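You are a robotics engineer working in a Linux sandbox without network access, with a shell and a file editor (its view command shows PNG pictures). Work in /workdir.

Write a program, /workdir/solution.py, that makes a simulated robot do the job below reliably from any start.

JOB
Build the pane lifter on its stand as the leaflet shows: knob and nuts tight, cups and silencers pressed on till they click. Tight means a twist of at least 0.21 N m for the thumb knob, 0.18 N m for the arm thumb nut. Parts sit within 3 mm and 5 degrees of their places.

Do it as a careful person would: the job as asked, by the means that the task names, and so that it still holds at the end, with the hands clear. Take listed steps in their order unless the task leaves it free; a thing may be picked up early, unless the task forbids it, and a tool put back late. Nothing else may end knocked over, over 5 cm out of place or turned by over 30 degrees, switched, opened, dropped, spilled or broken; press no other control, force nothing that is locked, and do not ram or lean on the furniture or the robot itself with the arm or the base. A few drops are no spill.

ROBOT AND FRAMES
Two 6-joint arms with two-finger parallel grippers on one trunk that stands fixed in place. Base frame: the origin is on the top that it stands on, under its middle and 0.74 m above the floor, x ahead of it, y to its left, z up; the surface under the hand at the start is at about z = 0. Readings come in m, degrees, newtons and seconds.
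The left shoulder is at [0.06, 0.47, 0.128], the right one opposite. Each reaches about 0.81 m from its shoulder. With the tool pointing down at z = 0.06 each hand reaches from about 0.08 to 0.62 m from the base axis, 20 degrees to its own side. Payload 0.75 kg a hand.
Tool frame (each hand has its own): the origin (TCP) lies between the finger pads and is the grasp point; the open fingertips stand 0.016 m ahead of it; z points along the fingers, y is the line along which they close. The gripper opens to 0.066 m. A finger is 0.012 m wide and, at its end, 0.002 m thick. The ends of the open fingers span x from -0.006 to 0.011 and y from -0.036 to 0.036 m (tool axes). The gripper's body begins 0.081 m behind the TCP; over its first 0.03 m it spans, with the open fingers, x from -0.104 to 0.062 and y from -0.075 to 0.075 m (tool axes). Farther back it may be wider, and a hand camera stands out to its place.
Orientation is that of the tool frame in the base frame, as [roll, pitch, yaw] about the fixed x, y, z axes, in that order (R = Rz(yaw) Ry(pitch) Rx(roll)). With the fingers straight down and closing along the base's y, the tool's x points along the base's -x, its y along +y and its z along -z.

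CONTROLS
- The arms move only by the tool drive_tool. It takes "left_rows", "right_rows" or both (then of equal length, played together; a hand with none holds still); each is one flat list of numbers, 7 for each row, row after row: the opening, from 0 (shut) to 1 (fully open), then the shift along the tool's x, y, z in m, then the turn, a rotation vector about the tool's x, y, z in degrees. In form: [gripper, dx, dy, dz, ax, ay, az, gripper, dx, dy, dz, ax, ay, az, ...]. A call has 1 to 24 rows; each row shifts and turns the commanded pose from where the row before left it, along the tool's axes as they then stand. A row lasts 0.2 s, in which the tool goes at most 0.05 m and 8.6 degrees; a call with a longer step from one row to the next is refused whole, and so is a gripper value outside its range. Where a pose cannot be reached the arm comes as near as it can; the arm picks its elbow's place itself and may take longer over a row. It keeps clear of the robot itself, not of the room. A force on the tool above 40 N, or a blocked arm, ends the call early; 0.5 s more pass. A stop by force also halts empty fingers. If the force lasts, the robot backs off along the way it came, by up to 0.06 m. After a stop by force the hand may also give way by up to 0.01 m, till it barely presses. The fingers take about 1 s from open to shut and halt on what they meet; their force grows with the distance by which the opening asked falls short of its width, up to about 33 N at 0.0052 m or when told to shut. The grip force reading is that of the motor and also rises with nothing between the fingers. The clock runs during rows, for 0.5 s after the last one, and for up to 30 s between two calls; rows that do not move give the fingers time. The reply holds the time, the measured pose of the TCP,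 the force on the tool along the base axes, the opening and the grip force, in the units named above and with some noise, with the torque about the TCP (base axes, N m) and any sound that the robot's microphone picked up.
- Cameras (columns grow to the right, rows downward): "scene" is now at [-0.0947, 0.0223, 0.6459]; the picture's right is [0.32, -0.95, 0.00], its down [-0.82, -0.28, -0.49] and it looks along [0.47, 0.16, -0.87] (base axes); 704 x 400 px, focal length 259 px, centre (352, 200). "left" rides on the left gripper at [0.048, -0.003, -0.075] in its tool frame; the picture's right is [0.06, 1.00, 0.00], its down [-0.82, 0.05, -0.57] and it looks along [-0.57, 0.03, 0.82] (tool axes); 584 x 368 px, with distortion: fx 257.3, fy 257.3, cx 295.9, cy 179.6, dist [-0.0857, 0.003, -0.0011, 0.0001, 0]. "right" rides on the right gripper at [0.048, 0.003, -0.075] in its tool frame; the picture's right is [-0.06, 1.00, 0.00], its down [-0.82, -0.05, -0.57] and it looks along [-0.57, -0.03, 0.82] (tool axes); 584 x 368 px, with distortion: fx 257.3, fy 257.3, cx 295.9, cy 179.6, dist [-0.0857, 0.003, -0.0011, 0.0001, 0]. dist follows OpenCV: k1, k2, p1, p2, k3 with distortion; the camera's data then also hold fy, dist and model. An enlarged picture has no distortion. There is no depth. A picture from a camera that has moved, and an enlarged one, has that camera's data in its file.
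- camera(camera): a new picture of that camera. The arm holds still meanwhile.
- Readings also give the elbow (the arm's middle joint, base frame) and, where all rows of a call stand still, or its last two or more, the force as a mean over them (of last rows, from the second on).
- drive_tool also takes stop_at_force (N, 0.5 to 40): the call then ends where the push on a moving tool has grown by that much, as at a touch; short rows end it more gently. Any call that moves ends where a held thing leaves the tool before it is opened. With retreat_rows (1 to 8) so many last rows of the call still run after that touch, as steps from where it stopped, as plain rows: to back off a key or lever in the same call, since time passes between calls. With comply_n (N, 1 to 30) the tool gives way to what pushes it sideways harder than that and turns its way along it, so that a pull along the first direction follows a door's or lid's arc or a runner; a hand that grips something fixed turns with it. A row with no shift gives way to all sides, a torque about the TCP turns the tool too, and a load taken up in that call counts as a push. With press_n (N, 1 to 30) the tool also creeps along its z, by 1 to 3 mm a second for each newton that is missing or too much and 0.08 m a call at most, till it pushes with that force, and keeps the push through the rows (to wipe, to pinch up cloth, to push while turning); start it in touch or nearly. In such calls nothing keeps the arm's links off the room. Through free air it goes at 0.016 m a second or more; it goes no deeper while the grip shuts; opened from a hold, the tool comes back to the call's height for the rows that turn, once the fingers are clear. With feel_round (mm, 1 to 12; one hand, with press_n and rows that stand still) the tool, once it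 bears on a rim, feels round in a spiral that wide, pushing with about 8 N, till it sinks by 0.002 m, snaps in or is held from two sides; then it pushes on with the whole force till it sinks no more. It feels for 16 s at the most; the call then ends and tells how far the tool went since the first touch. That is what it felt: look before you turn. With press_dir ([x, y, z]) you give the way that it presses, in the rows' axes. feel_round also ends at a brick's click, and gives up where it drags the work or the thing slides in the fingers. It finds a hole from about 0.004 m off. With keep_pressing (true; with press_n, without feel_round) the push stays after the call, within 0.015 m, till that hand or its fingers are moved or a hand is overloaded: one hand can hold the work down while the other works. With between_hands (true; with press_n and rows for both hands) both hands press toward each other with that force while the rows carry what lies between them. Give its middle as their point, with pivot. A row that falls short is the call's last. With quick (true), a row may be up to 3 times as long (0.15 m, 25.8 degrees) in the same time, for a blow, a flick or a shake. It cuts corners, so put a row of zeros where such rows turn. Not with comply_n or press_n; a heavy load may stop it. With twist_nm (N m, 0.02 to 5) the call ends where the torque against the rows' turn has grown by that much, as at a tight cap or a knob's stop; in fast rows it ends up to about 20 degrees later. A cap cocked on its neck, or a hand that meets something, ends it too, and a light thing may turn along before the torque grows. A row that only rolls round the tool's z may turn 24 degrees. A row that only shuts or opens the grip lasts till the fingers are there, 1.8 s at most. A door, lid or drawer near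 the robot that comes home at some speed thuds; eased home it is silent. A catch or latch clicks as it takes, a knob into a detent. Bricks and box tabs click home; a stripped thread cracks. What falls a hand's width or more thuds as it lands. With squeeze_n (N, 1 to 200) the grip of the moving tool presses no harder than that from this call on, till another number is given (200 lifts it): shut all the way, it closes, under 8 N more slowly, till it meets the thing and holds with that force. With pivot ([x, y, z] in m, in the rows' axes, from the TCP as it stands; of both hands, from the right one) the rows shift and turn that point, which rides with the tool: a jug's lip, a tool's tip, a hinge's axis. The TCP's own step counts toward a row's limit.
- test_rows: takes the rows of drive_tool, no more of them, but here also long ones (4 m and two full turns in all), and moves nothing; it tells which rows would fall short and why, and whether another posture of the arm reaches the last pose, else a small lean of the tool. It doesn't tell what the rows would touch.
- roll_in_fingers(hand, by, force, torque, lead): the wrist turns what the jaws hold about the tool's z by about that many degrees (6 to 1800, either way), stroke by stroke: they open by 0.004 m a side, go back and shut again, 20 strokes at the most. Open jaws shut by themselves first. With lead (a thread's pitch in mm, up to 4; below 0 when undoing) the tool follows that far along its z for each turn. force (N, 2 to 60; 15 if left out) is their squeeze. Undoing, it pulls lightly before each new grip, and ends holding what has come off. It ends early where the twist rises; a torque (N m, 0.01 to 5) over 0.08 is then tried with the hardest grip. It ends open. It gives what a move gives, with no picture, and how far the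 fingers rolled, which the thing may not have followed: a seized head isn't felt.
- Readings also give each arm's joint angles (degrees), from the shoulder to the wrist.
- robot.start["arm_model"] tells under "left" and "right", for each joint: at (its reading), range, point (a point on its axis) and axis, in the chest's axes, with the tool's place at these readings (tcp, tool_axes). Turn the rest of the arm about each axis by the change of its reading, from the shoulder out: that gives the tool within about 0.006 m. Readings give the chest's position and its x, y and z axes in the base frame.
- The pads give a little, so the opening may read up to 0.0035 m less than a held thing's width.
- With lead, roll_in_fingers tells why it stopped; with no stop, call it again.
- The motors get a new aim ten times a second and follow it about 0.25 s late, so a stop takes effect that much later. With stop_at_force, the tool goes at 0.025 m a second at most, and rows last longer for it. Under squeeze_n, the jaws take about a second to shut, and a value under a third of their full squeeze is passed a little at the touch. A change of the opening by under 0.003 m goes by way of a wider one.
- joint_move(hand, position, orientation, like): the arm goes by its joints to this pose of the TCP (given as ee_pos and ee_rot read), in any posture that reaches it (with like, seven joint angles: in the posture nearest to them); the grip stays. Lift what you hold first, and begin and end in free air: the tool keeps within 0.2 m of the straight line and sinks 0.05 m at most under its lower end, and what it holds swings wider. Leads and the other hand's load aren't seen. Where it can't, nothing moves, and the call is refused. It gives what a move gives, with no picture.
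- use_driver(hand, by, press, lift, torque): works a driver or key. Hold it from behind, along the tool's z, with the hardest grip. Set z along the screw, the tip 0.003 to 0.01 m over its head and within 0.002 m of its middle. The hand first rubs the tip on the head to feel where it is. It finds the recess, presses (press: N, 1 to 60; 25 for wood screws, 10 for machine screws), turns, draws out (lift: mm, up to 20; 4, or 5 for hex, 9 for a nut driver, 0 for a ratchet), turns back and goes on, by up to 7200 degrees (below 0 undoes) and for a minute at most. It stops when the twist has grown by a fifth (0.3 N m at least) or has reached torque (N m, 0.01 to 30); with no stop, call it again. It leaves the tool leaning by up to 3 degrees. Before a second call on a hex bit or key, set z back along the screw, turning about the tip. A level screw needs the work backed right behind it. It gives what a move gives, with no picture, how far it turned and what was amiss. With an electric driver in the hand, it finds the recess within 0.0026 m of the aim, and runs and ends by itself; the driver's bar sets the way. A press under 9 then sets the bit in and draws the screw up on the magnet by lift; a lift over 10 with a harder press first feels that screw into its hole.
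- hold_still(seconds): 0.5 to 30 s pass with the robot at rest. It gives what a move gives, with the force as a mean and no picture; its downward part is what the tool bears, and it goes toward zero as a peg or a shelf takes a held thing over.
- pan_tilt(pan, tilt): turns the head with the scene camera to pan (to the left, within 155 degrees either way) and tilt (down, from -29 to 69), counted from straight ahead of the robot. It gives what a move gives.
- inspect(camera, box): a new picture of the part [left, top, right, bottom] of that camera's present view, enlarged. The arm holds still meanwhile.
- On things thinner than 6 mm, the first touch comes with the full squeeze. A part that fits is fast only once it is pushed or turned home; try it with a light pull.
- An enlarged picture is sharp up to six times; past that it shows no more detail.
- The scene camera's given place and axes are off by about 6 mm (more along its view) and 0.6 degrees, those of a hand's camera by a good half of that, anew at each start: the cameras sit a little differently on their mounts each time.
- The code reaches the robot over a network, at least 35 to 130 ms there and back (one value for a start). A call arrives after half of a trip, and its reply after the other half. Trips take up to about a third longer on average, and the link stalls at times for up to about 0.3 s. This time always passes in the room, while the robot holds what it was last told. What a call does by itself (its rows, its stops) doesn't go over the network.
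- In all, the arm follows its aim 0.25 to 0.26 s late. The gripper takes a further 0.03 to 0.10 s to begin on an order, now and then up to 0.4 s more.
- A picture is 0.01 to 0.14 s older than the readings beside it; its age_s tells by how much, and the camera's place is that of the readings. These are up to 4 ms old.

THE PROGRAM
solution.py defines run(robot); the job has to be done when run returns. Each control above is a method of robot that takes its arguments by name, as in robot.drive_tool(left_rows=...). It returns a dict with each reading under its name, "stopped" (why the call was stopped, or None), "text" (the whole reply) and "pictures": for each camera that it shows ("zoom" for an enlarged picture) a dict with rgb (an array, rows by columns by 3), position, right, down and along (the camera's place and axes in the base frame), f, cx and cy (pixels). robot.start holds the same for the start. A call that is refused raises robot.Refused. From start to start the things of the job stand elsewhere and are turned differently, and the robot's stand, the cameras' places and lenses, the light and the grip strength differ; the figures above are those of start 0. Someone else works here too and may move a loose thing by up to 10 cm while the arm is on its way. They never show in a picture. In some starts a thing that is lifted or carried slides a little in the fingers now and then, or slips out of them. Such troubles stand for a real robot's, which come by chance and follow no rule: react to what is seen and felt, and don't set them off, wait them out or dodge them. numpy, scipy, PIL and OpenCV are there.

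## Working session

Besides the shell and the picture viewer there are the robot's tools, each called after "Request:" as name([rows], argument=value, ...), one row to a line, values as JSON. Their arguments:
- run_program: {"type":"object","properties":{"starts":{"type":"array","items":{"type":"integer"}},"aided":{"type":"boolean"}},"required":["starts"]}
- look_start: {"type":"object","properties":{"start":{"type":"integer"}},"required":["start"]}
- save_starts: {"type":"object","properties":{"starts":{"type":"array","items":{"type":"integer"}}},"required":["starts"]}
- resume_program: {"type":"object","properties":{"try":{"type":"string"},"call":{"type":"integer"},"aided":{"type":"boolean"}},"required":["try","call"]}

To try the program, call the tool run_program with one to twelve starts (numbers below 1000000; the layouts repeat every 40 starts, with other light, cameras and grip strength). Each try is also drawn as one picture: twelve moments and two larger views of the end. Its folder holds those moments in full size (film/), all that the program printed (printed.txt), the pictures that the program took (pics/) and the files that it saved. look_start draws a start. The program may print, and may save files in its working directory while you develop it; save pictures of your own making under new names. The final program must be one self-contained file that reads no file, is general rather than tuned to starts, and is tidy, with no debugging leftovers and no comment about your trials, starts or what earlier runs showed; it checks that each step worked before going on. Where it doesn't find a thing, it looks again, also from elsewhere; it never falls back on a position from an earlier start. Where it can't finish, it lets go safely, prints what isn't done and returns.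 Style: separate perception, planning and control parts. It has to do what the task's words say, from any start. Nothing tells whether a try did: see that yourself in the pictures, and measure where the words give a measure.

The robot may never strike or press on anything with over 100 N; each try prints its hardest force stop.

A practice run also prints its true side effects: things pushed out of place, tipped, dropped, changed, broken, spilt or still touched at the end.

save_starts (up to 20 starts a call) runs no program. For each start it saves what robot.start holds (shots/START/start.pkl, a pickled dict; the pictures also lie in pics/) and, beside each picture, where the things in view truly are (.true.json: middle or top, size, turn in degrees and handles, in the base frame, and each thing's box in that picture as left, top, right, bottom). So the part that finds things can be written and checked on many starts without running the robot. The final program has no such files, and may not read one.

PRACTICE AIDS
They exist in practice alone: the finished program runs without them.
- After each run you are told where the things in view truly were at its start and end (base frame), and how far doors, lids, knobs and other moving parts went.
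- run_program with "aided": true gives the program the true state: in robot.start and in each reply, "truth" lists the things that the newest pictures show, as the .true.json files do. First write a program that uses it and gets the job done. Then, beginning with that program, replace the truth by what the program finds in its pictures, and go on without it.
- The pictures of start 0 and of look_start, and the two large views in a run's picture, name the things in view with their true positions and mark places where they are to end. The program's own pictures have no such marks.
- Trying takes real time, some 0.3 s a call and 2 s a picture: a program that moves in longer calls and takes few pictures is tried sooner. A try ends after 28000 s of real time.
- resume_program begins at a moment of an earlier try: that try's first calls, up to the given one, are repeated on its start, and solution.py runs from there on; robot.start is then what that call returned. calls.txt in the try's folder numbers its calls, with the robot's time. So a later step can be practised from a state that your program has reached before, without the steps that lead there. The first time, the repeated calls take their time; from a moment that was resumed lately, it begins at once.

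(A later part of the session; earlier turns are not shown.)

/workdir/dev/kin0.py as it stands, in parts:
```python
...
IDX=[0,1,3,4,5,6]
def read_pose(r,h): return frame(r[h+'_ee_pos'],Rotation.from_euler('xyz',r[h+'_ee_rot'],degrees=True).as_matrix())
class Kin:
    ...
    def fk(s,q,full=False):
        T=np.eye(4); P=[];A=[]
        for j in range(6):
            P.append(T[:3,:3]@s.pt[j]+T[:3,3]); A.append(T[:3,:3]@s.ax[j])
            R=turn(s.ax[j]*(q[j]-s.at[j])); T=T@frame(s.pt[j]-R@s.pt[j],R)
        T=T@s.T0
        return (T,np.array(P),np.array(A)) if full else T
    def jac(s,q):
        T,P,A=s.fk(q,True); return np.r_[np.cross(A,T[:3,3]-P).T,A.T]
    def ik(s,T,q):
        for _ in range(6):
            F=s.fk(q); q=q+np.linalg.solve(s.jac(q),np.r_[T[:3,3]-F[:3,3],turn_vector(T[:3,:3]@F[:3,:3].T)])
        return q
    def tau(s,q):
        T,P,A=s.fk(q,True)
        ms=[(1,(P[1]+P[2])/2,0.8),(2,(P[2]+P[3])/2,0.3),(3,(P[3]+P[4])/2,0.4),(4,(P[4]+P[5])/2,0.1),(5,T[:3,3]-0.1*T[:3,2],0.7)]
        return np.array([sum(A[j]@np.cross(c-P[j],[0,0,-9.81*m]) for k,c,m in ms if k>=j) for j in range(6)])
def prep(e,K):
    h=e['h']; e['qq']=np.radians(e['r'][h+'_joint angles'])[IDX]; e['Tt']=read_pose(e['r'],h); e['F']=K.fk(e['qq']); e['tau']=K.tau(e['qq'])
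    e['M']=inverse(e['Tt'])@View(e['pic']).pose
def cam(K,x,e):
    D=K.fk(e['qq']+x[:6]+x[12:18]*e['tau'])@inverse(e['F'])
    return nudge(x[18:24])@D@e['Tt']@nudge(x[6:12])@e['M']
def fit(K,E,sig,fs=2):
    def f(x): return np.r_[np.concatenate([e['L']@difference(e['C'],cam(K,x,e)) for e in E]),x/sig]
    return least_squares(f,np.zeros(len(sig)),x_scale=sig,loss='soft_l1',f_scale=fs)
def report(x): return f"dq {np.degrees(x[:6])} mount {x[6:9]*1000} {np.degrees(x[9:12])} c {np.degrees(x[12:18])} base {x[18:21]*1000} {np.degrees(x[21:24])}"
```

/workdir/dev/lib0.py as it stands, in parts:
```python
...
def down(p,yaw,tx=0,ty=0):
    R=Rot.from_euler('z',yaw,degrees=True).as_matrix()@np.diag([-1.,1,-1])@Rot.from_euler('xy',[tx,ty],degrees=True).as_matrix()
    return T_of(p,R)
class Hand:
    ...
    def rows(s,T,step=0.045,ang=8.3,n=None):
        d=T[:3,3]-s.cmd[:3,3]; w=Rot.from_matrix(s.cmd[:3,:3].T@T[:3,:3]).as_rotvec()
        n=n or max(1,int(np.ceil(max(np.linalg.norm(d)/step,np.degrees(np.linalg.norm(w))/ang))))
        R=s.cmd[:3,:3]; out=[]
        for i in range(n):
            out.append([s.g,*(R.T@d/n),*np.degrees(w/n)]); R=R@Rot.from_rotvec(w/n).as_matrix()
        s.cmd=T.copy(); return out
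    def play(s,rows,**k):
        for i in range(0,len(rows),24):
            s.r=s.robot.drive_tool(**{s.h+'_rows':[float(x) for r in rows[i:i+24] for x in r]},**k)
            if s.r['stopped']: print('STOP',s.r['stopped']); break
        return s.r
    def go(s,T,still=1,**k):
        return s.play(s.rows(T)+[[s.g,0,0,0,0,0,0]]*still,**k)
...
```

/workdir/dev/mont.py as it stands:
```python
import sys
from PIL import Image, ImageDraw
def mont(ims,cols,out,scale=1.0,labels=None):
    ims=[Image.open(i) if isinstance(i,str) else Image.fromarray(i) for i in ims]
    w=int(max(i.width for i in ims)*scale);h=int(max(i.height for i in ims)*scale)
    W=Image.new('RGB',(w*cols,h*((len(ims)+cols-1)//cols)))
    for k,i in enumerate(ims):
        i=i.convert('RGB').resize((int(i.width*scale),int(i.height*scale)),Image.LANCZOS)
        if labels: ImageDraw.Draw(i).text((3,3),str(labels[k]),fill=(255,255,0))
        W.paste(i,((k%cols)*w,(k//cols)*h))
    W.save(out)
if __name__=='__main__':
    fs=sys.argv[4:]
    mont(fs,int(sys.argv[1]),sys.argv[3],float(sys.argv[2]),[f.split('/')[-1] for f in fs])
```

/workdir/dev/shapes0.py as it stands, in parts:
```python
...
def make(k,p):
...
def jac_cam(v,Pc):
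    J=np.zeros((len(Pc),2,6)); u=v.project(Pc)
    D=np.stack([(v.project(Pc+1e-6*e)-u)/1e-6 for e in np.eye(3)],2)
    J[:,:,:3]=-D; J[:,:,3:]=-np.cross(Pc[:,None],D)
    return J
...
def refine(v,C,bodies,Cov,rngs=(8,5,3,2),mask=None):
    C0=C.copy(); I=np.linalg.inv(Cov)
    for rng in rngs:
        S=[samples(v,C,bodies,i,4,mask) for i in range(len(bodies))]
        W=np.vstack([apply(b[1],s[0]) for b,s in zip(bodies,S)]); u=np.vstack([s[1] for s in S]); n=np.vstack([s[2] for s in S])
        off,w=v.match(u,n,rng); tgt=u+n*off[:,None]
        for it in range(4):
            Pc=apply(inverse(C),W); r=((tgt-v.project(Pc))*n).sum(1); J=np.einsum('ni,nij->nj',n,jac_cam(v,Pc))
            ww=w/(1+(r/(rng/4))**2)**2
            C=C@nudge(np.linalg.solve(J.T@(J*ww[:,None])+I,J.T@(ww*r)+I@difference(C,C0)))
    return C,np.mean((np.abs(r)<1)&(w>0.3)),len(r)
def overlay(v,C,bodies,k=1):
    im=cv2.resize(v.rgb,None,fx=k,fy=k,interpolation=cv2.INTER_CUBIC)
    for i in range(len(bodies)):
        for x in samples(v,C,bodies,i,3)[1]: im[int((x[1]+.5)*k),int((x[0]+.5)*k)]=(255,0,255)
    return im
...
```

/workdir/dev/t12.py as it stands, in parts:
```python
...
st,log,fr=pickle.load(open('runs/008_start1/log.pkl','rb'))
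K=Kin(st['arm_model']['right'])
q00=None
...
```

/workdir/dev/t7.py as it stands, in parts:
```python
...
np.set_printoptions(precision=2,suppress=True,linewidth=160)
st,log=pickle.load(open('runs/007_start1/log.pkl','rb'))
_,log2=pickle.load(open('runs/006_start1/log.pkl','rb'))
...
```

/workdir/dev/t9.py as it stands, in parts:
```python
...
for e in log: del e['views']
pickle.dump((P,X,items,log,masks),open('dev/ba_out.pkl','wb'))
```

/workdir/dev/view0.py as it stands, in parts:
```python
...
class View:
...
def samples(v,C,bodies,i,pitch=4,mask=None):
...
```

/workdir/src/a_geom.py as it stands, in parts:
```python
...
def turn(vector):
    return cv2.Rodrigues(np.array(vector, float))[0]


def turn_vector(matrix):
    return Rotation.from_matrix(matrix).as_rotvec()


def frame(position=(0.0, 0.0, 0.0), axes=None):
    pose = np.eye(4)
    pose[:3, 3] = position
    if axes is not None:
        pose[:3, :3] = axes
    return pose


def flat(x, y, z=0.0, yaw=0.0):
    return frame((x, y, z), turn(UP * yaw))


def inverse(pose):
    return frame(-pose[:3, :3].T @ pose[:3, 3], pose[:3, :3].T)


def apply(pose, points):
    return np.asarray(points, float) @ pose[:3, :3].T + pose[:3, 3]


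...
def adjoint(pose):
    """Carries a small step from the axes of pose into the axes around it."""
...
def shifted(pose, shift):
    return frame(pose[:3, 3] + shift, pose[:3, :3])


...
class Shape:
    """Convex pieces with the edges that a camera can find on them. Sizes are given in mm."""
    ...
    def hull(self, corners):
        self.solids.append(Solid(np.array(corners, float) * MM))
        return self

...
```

View /workdir/pics/b.png

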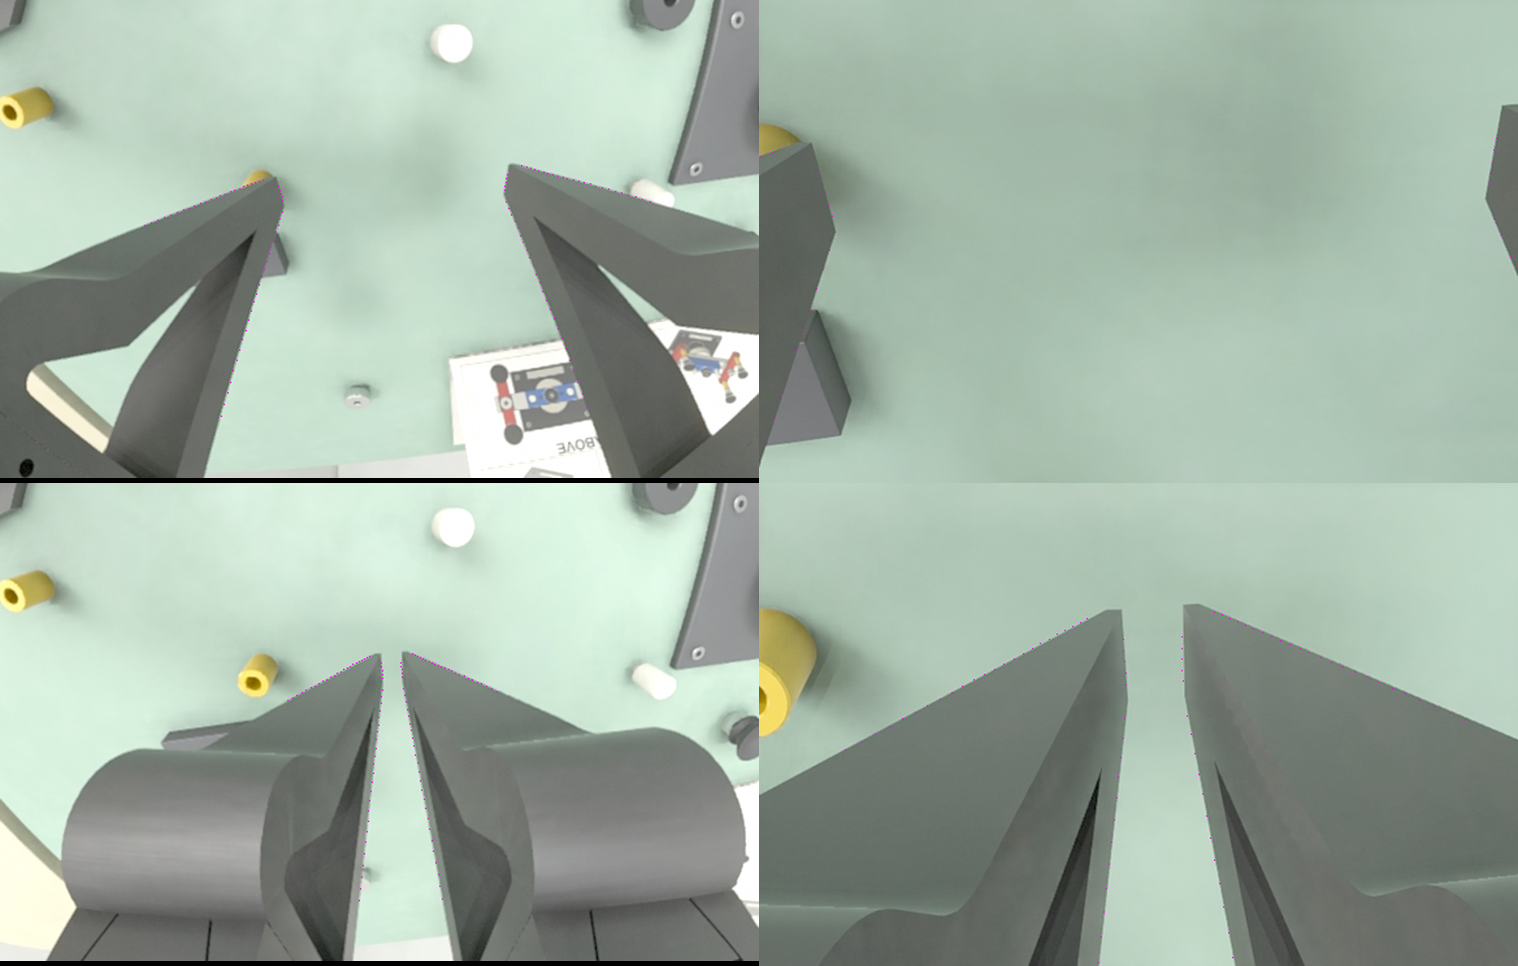

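```bash
cd /workdir; cat > dev/t14.py <<'EOF'
from kin0 import *
st,_=pickle.load(open('runs/007_start1/log.pkl','rb'))
P,X,items,log,masks=pickle.load(open('dev/ba_out.pkl','rb'))
SH={k:make(k,p) for k,p in P.items()}
bodies=[(SH[k],flat(x[0],x[1],0,x[2])) for (k,_),x in zip(items,X)]
out={}
for h in('right','left'):
    K=Kin(st['arm_model'][h]); E=[e for e in log if e['h']==h]
    for e in E:
        prep(e,K); v=View(e['pic']); C=e['C']
        S=[samples(v,C,bodies,i,4,masks[h]) for i in range(len(bodies))]
        Pc=np.vstack([apply(inverse(C)@b[1],s[0]) for b,s in zip(bodies,S)]); n=np.vstack([s[2] for s in S])
        J=np.einsum('ni,nij->nj',n,jac_cam(v,Pc)); Cv=np.linalg.inv(J.T@J/1.5**2)+np.diag(np.r_[[.0003]*3,[.0005]*3]**2)
        e['L']=np.linalg.cholesky(np.linalg.inv(Cv)).T
    sig=np.r_[[.05]*6,[.003]*3,[.005]*3,[.01]*6,[.003]*3,[.005]*3]
    r=fit(K,E,sig,2); print(h,report(r.x)); out[h]=r.x
    print(np.sqrt(np.diag(np.linalg.inv(r.jac.T@r.jac)))[6:9]*1000)
for (k,_),x in zip(items,X): print(k,x[:2]*1000,np.degrees(x[2]).round(1))
pickle.dump((out,[(k,x) for (k,_),x in zip(items,X)]),open('dev/cal1.pkl','wb'))
EOF
python3 dev/t14.py
```

```text
right dq [-1.04 -0.13  0.19  4.04 -1.24  1.38] mount [-0.11 -2.31  3.88] [ 0.21 -0.05  0.01] c [ 0.    0.   -0.04 -0.26  0.11  0.01] base [-2.41 -3.59  2.33] [ 0.19  0.04 -0.22]
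[0.12 0.12 0.46]
left dq [-1.01 -0.37  0.96  2.11  2.28  2.79] mount [ 1.15  2.33 -3.6 ] [ 0.12 -0.04 -0.02] c [ 0.    0.01 -0.19 -0.82 -0.85  0.  ] base [ 5.92  3.74 -2.75] [ 0.28  0.14 -0.31]
[0.13 0.13 0.62]
be [ 52.08 272.85] -113.3
ej [431.03 462.03] 51.7
ar [225.31 225.22] 98.3
sl [ 278.98 -321.92] 124.0
sl [117.81 -34.17] 125.0
ar [353.04 363.22] -93.8
sl [ 204.01 -438.95] 6.0
sl [ 382.03 -407.07] -171.0
kn [201.7  -90.01] 177.0
nu [ 514.97 -303.99] -133.0
si [317.71 -71.18] 79.0
cu [143.77  44.79] 131.0
cu [381.94  40.1 ] 131.0
nu [ 100.01 -106.71] -178.0
si [ 214.42 -204.19] 110.0
cu [413.19 -99.03] -44.0
st [260.61  30.04] 0.1
```

```bash
cd /workdir; cat > dev/ex0.py <<'EOF'
import sys; sys.path.insert(0,'/workdir/dev')
from kin0 import *
from lib0 import Hand, down
CAL,ITEMS=pickle.load(open('/workdir/dev/cal1.pkl','rb'))
FP,FX=pickle.load(open('/workdir/dev/finger.pkl','rb'))
ST=pickle.load(open('/workdir/shots/1/start.pkl','rb'))
STAND=flat(.26061,.03004,0,np.radians(.1))
LOG=[]
class Cal(Hand):
    def __init__(s,robot,h):
        Hand.__init__(s,robot,h); s.K=Kin(ST['arm_model'][h]); s.x=CAL[h]
        M=inverse(read_pose(ST,h))@View(ST['pictures'][h]).pose; x=FX[(1,h)]
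        s.M=M; s.toolcam=frame(x[:3])@M@frame((0,0,0),turn(x[3:]))
        s.g=min(1,robot.start[h+'_gripper_width']/0.066)
    def q(s): return np.radians(s.r[s.h+'_joint angles'])[IDX]
    def true(s,T=None):
        T=read_pose(s.r,s.h) if T is None else T; q=s.K.ik(T,s.K.ik(T,s.q()))
        return cam(s.K,s.x,dict(qq=q,tau=s.K.tau(q),F=s.K.fk(q),Tt=T,M=s.M))@inverse(s.toolcam)
    def toread(s,W):
        T=W.copy()
        for _ in range(4): T=T@inverse(s.true(T))@W
        return T
    def move(s,W,**k):
        return s.go(s.toread(W),still=0,**k)
    def servo(s,W,n=5,tol=.0005,tolz=.001,first=True):
        T=s.toread(W)
        if first: s.go(T,still=0)
        for i in range(n):
            e=T[:3,3]-read_pose(s.r,s.h)[:3,3]; w=turn_vector(T[:3,:3]@read_pose(s.r,s.h)[:3,:3].T)
            if np.hypot(*e[:2])<tol and abs(e[2])<tolz: break
            s.go(frame(s.cmd[:3,3]+0.7*e,turn(0.5*w)@s.cmd[:3,:3]),still=0)
    def by(s,d,n=None,**k):
        return s.play(s.rows(shifted(s.cmd,d),n=n),**k)
    def grip(s,g,**k):
        s.g=g; return s.play([[g,0,0,0,0,0,0]],**k)
    def say(s,tag,ref=None,text=False):
        W=s.true(); p=W[:3,3] if ref is None else apply(inverse(ref),W[:3,3]); r=s.r; h=s.h
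        print(f"{r['time']:.0f} {tag}: p{p*1000} tilt{np.degrees(W[:2,2])} w{r[h+'_gripper_width']*1000:.1f} g{r[h+'_grasp_force']} F{r[h+'_ft_force']} c-r{(s.cmd[:3,3]-r[h+'_ee_pos'])*1000}")
        if text:
            print('   ',' | '.join(l for l in r['text'].split('\n') if l.strip() and not l.startswith(('left_','right_','time','chest','head'))))
    def pic(s,tag):
        p=s.robot.camera(camera=s.h)['pictures'][s.h]; LOG.append(dict(tag=tag,h=s.h,pic=p,r={k:v for k,v in s.r.items()},W=s.true())); pickle.dump(LOG,open('log.pkl','wb'))
def grasp(A,xy,yaw,z,open_=1.0,squeeze=None,dx=0.003):
    W=down([xy[0],xy[1],z],yaw)@frame((-dx,0,0))
    A.g=open_; A.move(shifted(W,[0,0,.08])); A.move(shifted(W,[0,0,.03])); A.servo(shifted(W,[0,0,.008]),2,tolz=.002); A.by([0,0,-.005],n=2); A.servo(W,first=False); A.say('pre',flat(*xy))
    A.grip(0,**({'squeeze_n':squeeze} if squeeze else {})); A.say('shut',flat(*xy),True); return A.true()
EOF
cat > solution.py <<'EOF'
import sys; sys.path.insert(0,'/workdir/dev')
from ex0 import *
def place(A,P,G,tag,hover,press=8,feel=4):
    W=P@inverse(G)
    A.move(shifted(W,[0,0,hover+.04])); A.move(shifted(W,[0,0,hover+.015])); A.servo(shifted(W,[0,0,hover+.005]),tolz=.002); A.say('hover',flat(*W[:3,3])); A.pic(tag+' hover')
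    A.play([[0,0,0,0,0,0,0]]*3,press_n=press,feel_round=feel); A.say('felt',flat(*W[:3,3]),True); A.pic(tag+' felt')
    return W
def run(robot):
    L,R=Cal(robot,'left'),Cal(robot,'right')
    R.go(down([0.25,-0.3,0.25],0)); L.go(down([0.2,0.25,0.2],0))
    x=ITEMS[0][1]; P=flat(x[0],x[1],0,x[2])
    T=grasp(L,x[:2],np.degrees(x[2]),.0175,0.8)
    G=inverse(T)@P
    L.pic('grasp'); L.by([0,0,.12],n=6); L.pic('lift')
    W=place(L,STAND@flat(0,0,.05,-np.pi/2),G,'beam',.043)
    L.play([[0,0,0,0,0,0,0]]*24,press_n=8); L.say('press',flat(*W[:3,3]),True)
    L.play([[0,0,0,0,0,0,0]]); L.say('still',flat(*W[:3,3]),True); L.pic('pressed')
    L.grip(.7); L.say('open',flat(*W[:3,3]),True); L.by([0,0,.06],n=4); L.say('up',flat(*W[:3,3])); L.pic('up')
EOF
```

```text
(no output)
```

Request:
run_program(starts=[1])

```text
start 1: the program ran to its end; ended at 45 s after 31 calls; force stops 0; side effects: none; picture: runs/010_start1/film.png
truly, at the start (base frame, m): main beam middle [0.052, 0.273, 0.018], turned -113.0 degrees; vacuum ejector middle [0.431, 0.462, 0.011], turned 52.0 degrees; cross arm middle [0.225, 0.225, 0.025], turned 98.0 degrees; buffer sleeve middle [0.279, -0.322, 0.012], turned 124.0 degrees; buffer sleeve middle [0.118, -0.034, 0.012], turned 125.0 degrees; cross arm middle [0.353, 0.363, 0.025], turned -94.0 degrees; buffer sleeve middle [0.204, -0.439, 0.012], turned 6.0 degrees; buffer sleeve middle [0.382, -0.407, 0.012], turned -171.0 degrees; thumb knob middle [0.202, -0.09, 0.01], turned 177.0 degrees; arm thumb nut middle [0.515, -0.304, 0.008], turned -133.0 degrees; exhaust silencer middle [0.318, -0.071, 0.016], turned 79.0 degrees; bellows suction cup middle [0.144, 0.045, 0.016], turned 131.0 degrees; bellows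 suction cup middle [0.382, 0.04, 0.016], turned 131.0 degrees; arm thumb nut middle [0.1, -0.107, 0.008], turned -178.0 degrees; exhaust silencer middle [0.214, -0.204, 0.016], turned 110.0 degrees; bellows suction cup middle [0.413, -0.099, 0.016], turned -44.0 degrees
truly, at the end (base frame, m): main beam middle [0.26, 0.04, 0.108], turned -89.0 degrees; vacuum ejector middle [0.431, 0.462, 0.011], turned 52.0 degrees; cross arm middle [0.225, 0.225, 0.025], turned 98.0 degrees; buffer sleeve middle [0.279, -0.322, 0.012], turned 124.0 degrees; buffer sleeve middle [0.118, -0.034, 0.012], turned 125.0 degrees; cross arm middle [0.353, 0.363, 0.025], turned -94.0 degrees; buffer sleeve middle [0.204, -0.439, 0.012], turned 6.0 degrees; buffer sleeve middle [0.382, -0.407, 0.012], turned -171.0 degrees; thumb knob middle [0.202, -0.09, 0.01], turned 177.0 degrees; arm thumb nut middle [0.515, -0.304, 0.008], turned -133.0 degrees; exhaust silencer middle [0.318, -0.071, 0.016], turned 79.0 degrees; bellows suction cup middle [0.144, 0.045, 0.016], turned 131.0 degrees; bellows suction cup middle [0.382, 0.04, 0.016], turned 131.0 degrees; arm thumb nut middle [0.1, -0.107, 0.008], turned -178.0 degrees; exhaust silencer middle [0.214, -0.204, 0.016], turned 110.0 degrees; bellows suction cup middle [0.413, -0.099, 0.016], turned -44.0 degrees
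14 pre: p[-1.4  -2.77 16.76] tilt[-0.11  0.26] w53.1 g0.1 F[-1.3, -0.4, 5.1] c-r[-4.28 -0.12  1.02]
16 shut: p[-1.55 -2.97 16.43] tilt[-0.1   0.04] w32.0 g27.2 F[0.1, -4.4, 3.8] c-r[-4.08  0.08  1.32]
    left joints allow a turn about the tool's z of: [150.0, -190.0]
26 hover: p[ 1.93  1.65 49.29] tilt[-0.03 -0.04] w32.0 g27.1 F[-1.3, 6.8, 15.5] c-r[-6.14 -6.8  -6.84]
STOP stopped in row 3 (left hand): it sank and bears again, or is held from two sides; the commanded pose is now the measured one
35 felt: p[-2.12  2.53 42.57] tilt[-0.02 -0.2 ] w31.9 g26.9 F[-2.3, 5.6, -3.0] c-r[-2.04 -7.6  -0.14]
    left joints allow a turn about the tool's z of: [150.0, -200.0] | the left tool went since the first touch: [-0.0039, 0.0009, -0.0068] | stopped in row 3 (left hand): it sank and bears again, or is held from two sides; the commanded pose is now the measured one
41 press: p[-1.81  2.43 42.44] tilt[ 0.08 -0.31] w31.9 g27.1 F[-0.6, 2.2, 9.0] c-r[-2.34 -7.5  -0.04]
    left joints allow a turn about the tool's z of: [150.0, -200.0]
42 still: p[-1.81  2.53 42.44] tilt[ 0.08 -0.31] w31.9 g27.4 F[-0.4, 1.6, 9.2] c-r[-2.34 -7.6  -0.04]
    left joints allow a turn about the tool's z of: [150.0, -200.0]
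43 open: p[-1.28  0.72 41.02] tilt[ 0.07 -0.71] w45.7 g0.0 F[-0.7, 0.2, 3.5] c-r[-2.84 -5.8   1.36]
    left joints allow a turn about the tool's z of: [150.0, -200.0]
44 up: p[-1.92  2.27 81.72] tilt[-0.71  1.11] w45.7 g0.1 F[0.4, -1.4, -7.5] c-r[-2.34 -7.6  20.96]
```

```bash
cd /workdir; cat > dev/show.py <<'EOF'
import sys,pickle; sys.path.insert(0,'/workdir/dev')
from mont import mont
L=pickle.load(open(sys.argv[1]+'/log.pkl','rb'))
if len(sys.argv)>4: L=L[slice(*[int(x) if x else None for x in sys.argv[4].split(':')])]
mont([e['pic']['rgb'] for e in L],int(sys.argv[2]),'/workdir/pics/b.png',float(sys.argv[3]),[e['tag'] for e in L])
EOF
python3 dev/show.py runs/010_start1 3 1; cat runs/010_start1/calls.txt | cut -c1-150 | tail -22
```

```text
10 14.2 s drive_tool
11 15.5 s drive_tool
12 15.7 s camera
13 17.6 s drive_tool
14 17.7 s camera
15 20.0 s drive_tool
16 20.9 s drive_tool
17 21.8 s drive_tool
18 22.7 s drive_tool
19 23.5 s drive_tool
20 24.4 s drive_tool
21 25.2 s drive_tool
22 26.0 s drive_tool
23 26.2 s camera
24 35.2 s drive_tool
25 35.4 s camera
26 40.9 s drive_tool
27 41.7 s drive_tool
28 41.9 s camera
29 43.0 s drive_tool
30 44.4 s drive_tool
31 44.5 s camera
```

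View /workdir/pics/b.png

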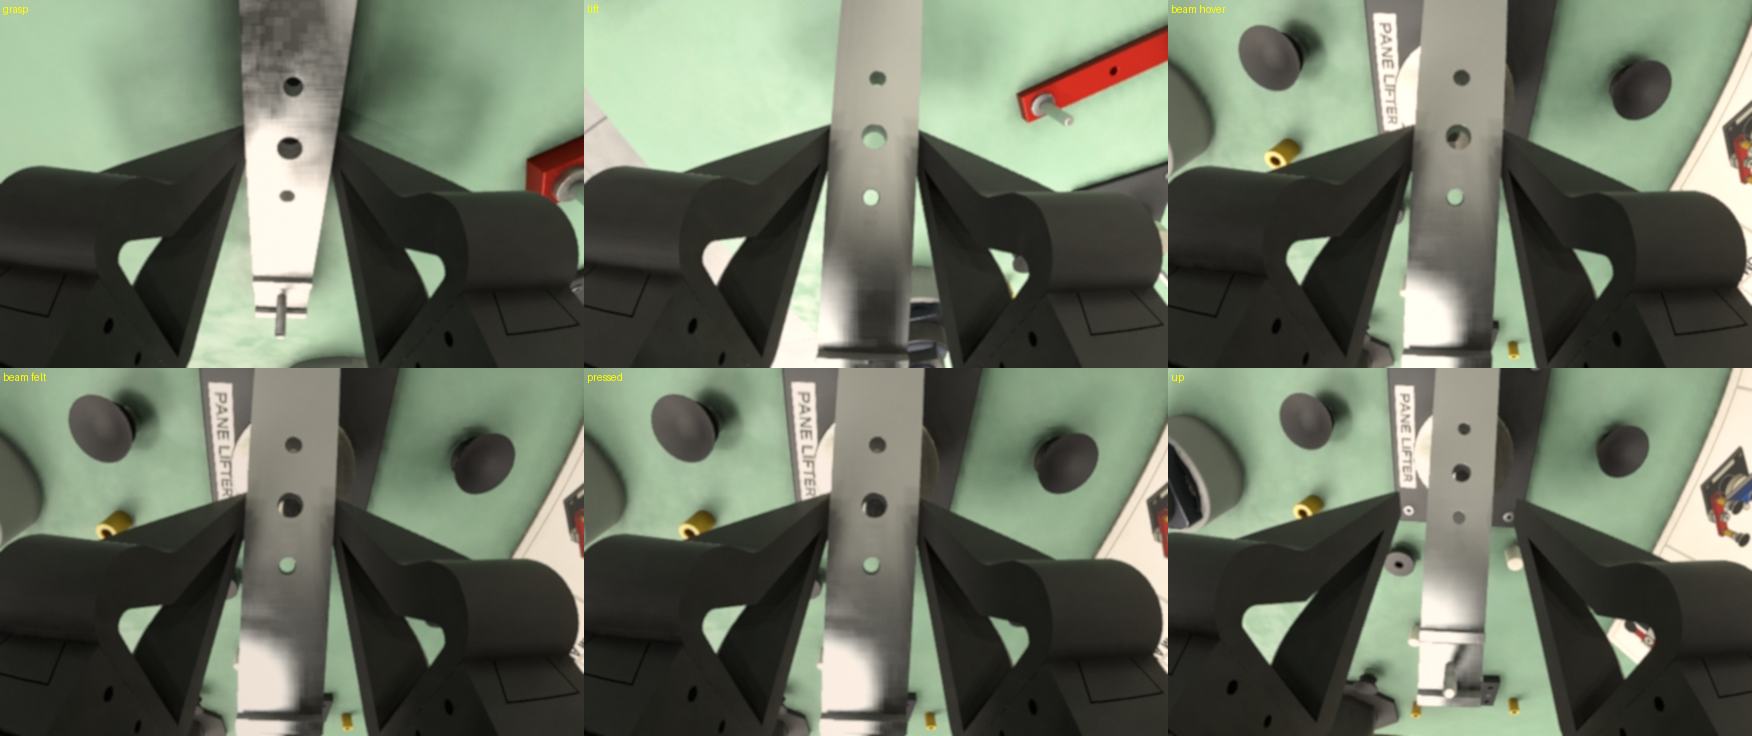

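```bash
cd /workdir; ls runs/010_start1/film; python3 dev/mont.py 3 0.9 pics/b.png $(ls runs/010_start1/film/* | sed -n '4,9p')
```

```text
00_0s.png
01_8s.png
02_8s.png
03_13s.png
04_20s.png
05_20s.png
06_25s.png
07_25s.png
08_35s.png
09_41s.png
10_41s.png
11_45s.png
```

View /workdir/pics/b.png

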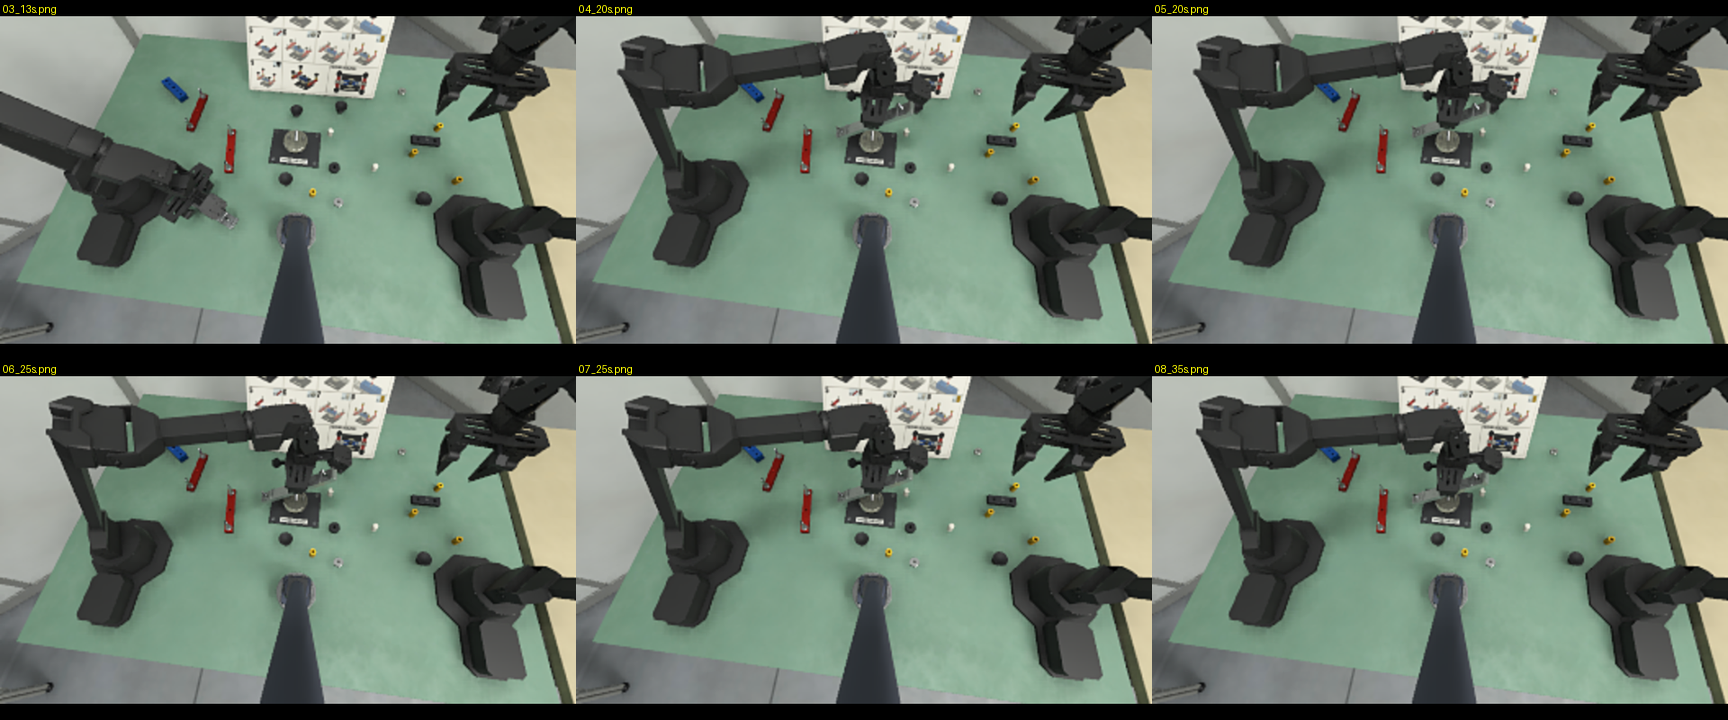

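```bash
cd /workdir; cat >> dev/ex0.py <<'EOF'
SHP={k:make(k,p) for k,p in pickle.load(open('/workdir/dev/ba_out.pkl','rb'))[0].items()}
def fingers(w):
    out=[]
    for sg in(-1,1):
        c=[(9.3,0,15),(9.3,2,15),(-.4,0,15),(-.4,2,15),(-22.7,6.3,-45),(21,6.3,-45),(21,28,-45),(-22.7,28,-45)]
        out.append(Shape().hull([(x,sg*(y+w*500),z) for x,y,z in c]).hull([(x,sg*(y+w*500),z) for x in(-25,22) for y in(6,60) for z in(-22,-70)]))
    return [(s,np.eye(4)) for s in out]
def inhand(A,kind,G,tag):
    A.pic(tag); v=View(LOG[-1]['pic']); F=fingers(A.r[A.h+'_gripper_width']); best=None
    S=np.diag(np.r_[.003,.001,.003,.02,.08,.02]**2); Ad=adjoint(inverse(A.toolcam)@frame((0.004,0,.012))); Cov=Ad@S@Ad.T
    for a in (0,-8,8,-16,16,-24,24):
        G0=frame((0.004,0,.012),turn([0,np.radians(a),0]))@frame((-0.004,0,-.012))@G
        C,q,n=refine(v,A.toolcam,[(SHP[kind],G0)]+F,Cov,(12,8,5,3,2,2))
        if best is None or q*n>best[0]: best=(q*n,q,A.toolcam@inverse(C)@G0)
    d=best[2]@inverse(G); print(f'  {tag} inhand q{best[1]:.2f} origin',(best[2][:3,3]-G[:3,3])*1000,'rot',np.degrees(turn_vector(d[:3,:3])))
    LOG[-1]['pic']['rgb']=overlay(v,A.toolcam,[(SHP[kind],best[2])]+F); pickle.dump(LOG,open('log.pkl','wb'))
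    return best[2]
EOF
cat > solution.py <<'EOF'
import sys; sys.path.insert(0,'/workdir/dev')
from ex0 import *
def run(robot):
    L,R=Cal(robot,'left'),Cal(robot,'right')
    R.go(down([0.25,-0.3,0.25],0)); L.go(down([0.2,0.25,0.2],0))
    for i,dx,yaw,z in((0,.003,0,.0175),(2,.003,-90,.0175),(5,-.006,90,.0175),(1,.003,-90+90,.019)):
        k,x=ITEMS[i]; P=flat(x[0],x[1],0,x[2])
        T=grasp(L,x[:2],np.degrees(x[2])+yaw,z,0.8,dx=dx)
        G=inverse(T)@P
        inhand(L,k,G,'grasp'); L.by([0,0,.03],n=6); L.say('lift'); inhand(L,k,G,'lift'); robot.hold_still(seconds=8); inhand(L,k,G,'wait')
        L.by([0,0,-.028],n=6); L.grip(.8); L.by([0,0,.1])
EOF
```

```text
(no output)
```

Request:
run_program(starts=[1])

```text
start 1: the program ran to its end; ended at 125 s after 80 calls; force stops 0; side effects: none; picture: runs/011_start1/film.png
truly, at the start (base frame, m): main beam middle [0.052, 0.273, 0.018], turned -113.0 degrees; vacuum ejector middle [0.431, 0.462, 0.011], turned 52.0 degrees; cross arm middle [0.225, 0.225, 0.025], turned 98.0 degrees; buffer sleeve middle [0.279, -0.322, 0.012], turned 124.0 degrees; buffer sleeve middle [0.118, -0.034, 0.012], turned 125.0 degrees; cross arm middle [0.353, 0.363, 0.025], turned -94.0 degrees; buffer sleeve middle [0.204, -0.439, 0.012], turned 6.0 degrees; buffer sleeve middle [0.382, -0.407, 0.012], turned -171.0 degrees; thumb knob middle [0.202, -0.09, 0.01], turned 177.0 degrees; arm thumb nut middle [0.515, -0.304, 0.008], turned -133.0 degrees; exhaust silencer middle [0.318, -0.071, 0.016], turned 79.0 degrees; bellows suction cup middle [0.144, 0.045, 0.016], turned 131.0 degrees; bellows suction cup middle [0.382, 0.04, 0.016], turned 131.0 degrees; arm thumb nut middle [0.1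, -0.107, 0.008], turned -178.0 degrees; exhaust silencer middle [0.214, -0.204, 0.016], turned 110.0 degrees; bellows suction cup middle [0.413, -0.099, 0.016], turned -44.0 degrees
truly, at the end (base frame, m): main beam middle [0.051, 0.269, 0.018], turned -113.0 degrees; vacuum ejector middle [0.43, 0.461, 0.011], turned 51.0 degrees; cross arm middle [0.224, 0.224, 0.025], turned 98.0 degrees; buffer sleeve middle [0.279, -0.322, 0.012], turned 124.0 degrees; buffer sleeve middle [0.118, -0.034, 0.012], turned 125.0 degrees; cross arm middle [0.356, 0.362, 0.025], turned -94.0 degrees; buffer sleeve middle [0.204, -0.439, 0.012], turned 6.0 degrees; buffer sleeve middle [0.382, -0.407, 0.012], turned -171.0 degrees; thumb knob middle [0.202, -0.09, 0.01], turned 177.0 degrees; arm thumb nut middle [0.515, -0.304, 0.008], turned -133.0 degrees; exhaust silencer middle [0.318, -0.071, 0.016], turned 79.0 degrees; bellows suction cup middle [0.144, 0.045, 0.016], turned 131.0 degrees; bellows suction cup middle [0.382, 0.04, 0.016], turned 131.0 degrees; arm thumb nut middle [0.1, -0.107, 0.008], turned -178.0 degrees; exhaust silencer middle [0.214, -0.204, 0.016], turned 110.0 degrees; bellows suction cup middle [0.413, -0.099, 0.016], turned -44.0 degrees
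17 pre: p[-1.25 -0.87 16.59] tilt[-0.15  0.4 ] w53.2 g0.0 F[1.8, 1.1, -2.5] c-r[-5.22 -3.37  3.08]
18 shut: p[-1.81 -0.24 16.71] tilt[-0.05  0.59] w31.9 g26.7 F[-0.1, 4.9, 0.1] c-r[-4.62 -3.97  2.98]
    left joints allow a turn about the tool's z of: [150.0, -190.0]
  grasp inhand q0.92 origin [ 1.52 -1.5   0.44] rot [0.19 0.12 0.03]
21 lift: p[ 50.28 275.35  42.44] tilt[0.08 1.4 ] w32.0 g27.3 F[0.1, -2.1, -12.4] c-r[-5.32 -7.17  7.38]
  lift inhand q0.59 origin [ 0.44 -1.54  0.65] rot [ 0.3  -6.17  0.  ]
  wait inhand q0.61 origin [ 0.25 -1.56  0.84] rot [ 0.16 -6.77 -0.02]
48 pre: p[ 2.6  -0.21 17.04] tilt[-0.25 -0.23] w52.9 g0.0 F[1.0, -2.9, 3.6] c-r[-3.05 -1.02 -1.2 ]
50 shut: p[ 3.03  0.14 16.71] tilt[-0.04 -0.2 ] w23.3 g27.0 F[1.4, -2.4, 3.4] c-r[-3.45 -1.32 -0.9 ]
    left joints allow a turn about the tool's z of: [230.0, -110.0]
  grasp inhand q0.80 origin [0.53 0.11 0.33] rot [-0.82 -0.24 -0.26]
52 lift: p[224.6  229.54  38.04] tilt[-1.04  0.83] w23.3 g27.5 F[-0.7, -0.6, -8.9] c-r[-0.05 -6.12  8.  ]
  lift inhand q0.78 origin [-1.44 -0.01  1.2 ] rot [-0.3   0.35 -0.15]
  wait inhand q0.78 origin [-1.47 -0.04  1.23] rot [-0.24  0.17 -0.17]
78 pre: p[-8.11  1.75 15.44] tilt[-0.61  0.29] w52.4 g0.0 F[-7.7, 3.6, -0.1] c-r[ 1.13 -3.45  0.27]
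79 shut: p[-7.7   1.47 15.43] tilt[-0.51  0.28] w23.1 g26.7 F[-2.3, 0.8, 1.4] c-r[ 0.73 -3.15  0.27]
    left joints allow a turn about the tool's z of: [190.0, -160.0]
  grasp inhand q0.83 origin [ 0.99  1.48 -0.49] rot [-0.93  0.34 -0.05]
82 lift: p[343.03 365.08  39.47] tilt[-1.39  0.55] w23.1 g27.1 F[1.4, 0.1, -9.6] c-r[ 3.13 -4.25  6.37]
  lift inhand q0.85 origin [0.51 1.19 0.22] rot [-0.33 -0.26  0.07]
  wait inhand q0.75 origin [0.35 1.06 0.3 ] rot [ 0.   -0.35  0.13]
106 pre: p[ 2.2   2.04 18.82] tilt[0.01 0.08] w52.5 g0.0 F[-0.4, -0.3, 1.0] c-r[-3.66 -0.92 -3.21]
108 shut: p[ 1.63  1.18 18.45] tilt[ 0.04 -0.25] w31.6 g26.9 F[4.1, 0.0, 3.6] c-r[-3.06 -0.12 -2.81]
    left joints allow a turn about the tool's z of: [220.0, -120.0]
  grasp inhand q0.91 origin [-0.62 -0.45 -0.22] rot [-0.03  0.02  0.23]
110 lift: p[425.83 463.27  35.29] tilt[-1.88 -0.22] w31.6 g26.5 F[0.2, 0.3, -9.7] c-r[ 3.84 -0.72 10.59]
  lift inhand q0.86 origin [-0.83 -0.48  0.05] rot [ 0.12 -0.55  0.28]
  wait inhand q0.86 origin [-0.97 -0.47  0.11] rot [ 0.11 -0.41  0.28]
```

```bash
cd /workdir; python3 dev/show.py runs/011_start1 3 1 0:6; cat > solution.py <<'EOF'
import sys; sys.path.insert(0,'/workdir/dev')
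from ex0 import *
def place(A,P,G,tag,hover,press=8,feel=4,err=(0,0)):
    W=P@inverse(G); V=shifted(W,[err[0],err[1],0]); ref=flat(*W[:3,3])
    A.move(shifted(V,[0,0,hover+.04])); A.move(shifted(V,[0,0,hover+.015])); A.servo(shifted(V,[0,0,hover+.005]),tolz=.002); A.say('hover',ref); A.pic(tag+' hover')
    A.play([[0,0,0,0,0,0,0]]*3,press_n=press,feel_round=feel); A.cmd=read_pose(A.r,A.h); A.say('felt',ref,True); A.pic(tag+' felt')
    return ref
def run(robot):
    L,R=Cal(robot,'left'),Cal(robot,'right')
    R.go(down([0.25,-0.3,0.25],0)); L.go(down([0.2,0.25,0.2],0))
    x=ITEMS[0][1]; P=flat(x[0],x[1],0,x[2])
    T=grasp(L,x[:2],np.degrees(x[2]),.0175,0.8)
    G=inverse(T)@P
    inhand(L,'be',G,'grasp'); L.by([-.004,-.012,.012],n=4); L.by([-.004,-.012,.012],n=4); inhand(L,'be',G,'lift'); L.by([0,-.02,.1],n=6); G=inhand(L,'be',G,'lift2')
    ref=place(L,STAND@flat(0,0,.05,-np.pi/2),G,'beam',.043)
    L.play([[0,0,0,0,0,0,0]]*24,press_n=8); L.say('press',ref,True)
    L.pic('pressed')
    L.grip(.7); L.say('open',ref,True); L.by([0,0,.06],n=4); L.say('up',ref); L.pic('up')
EOF
```

```text
(no output)
```

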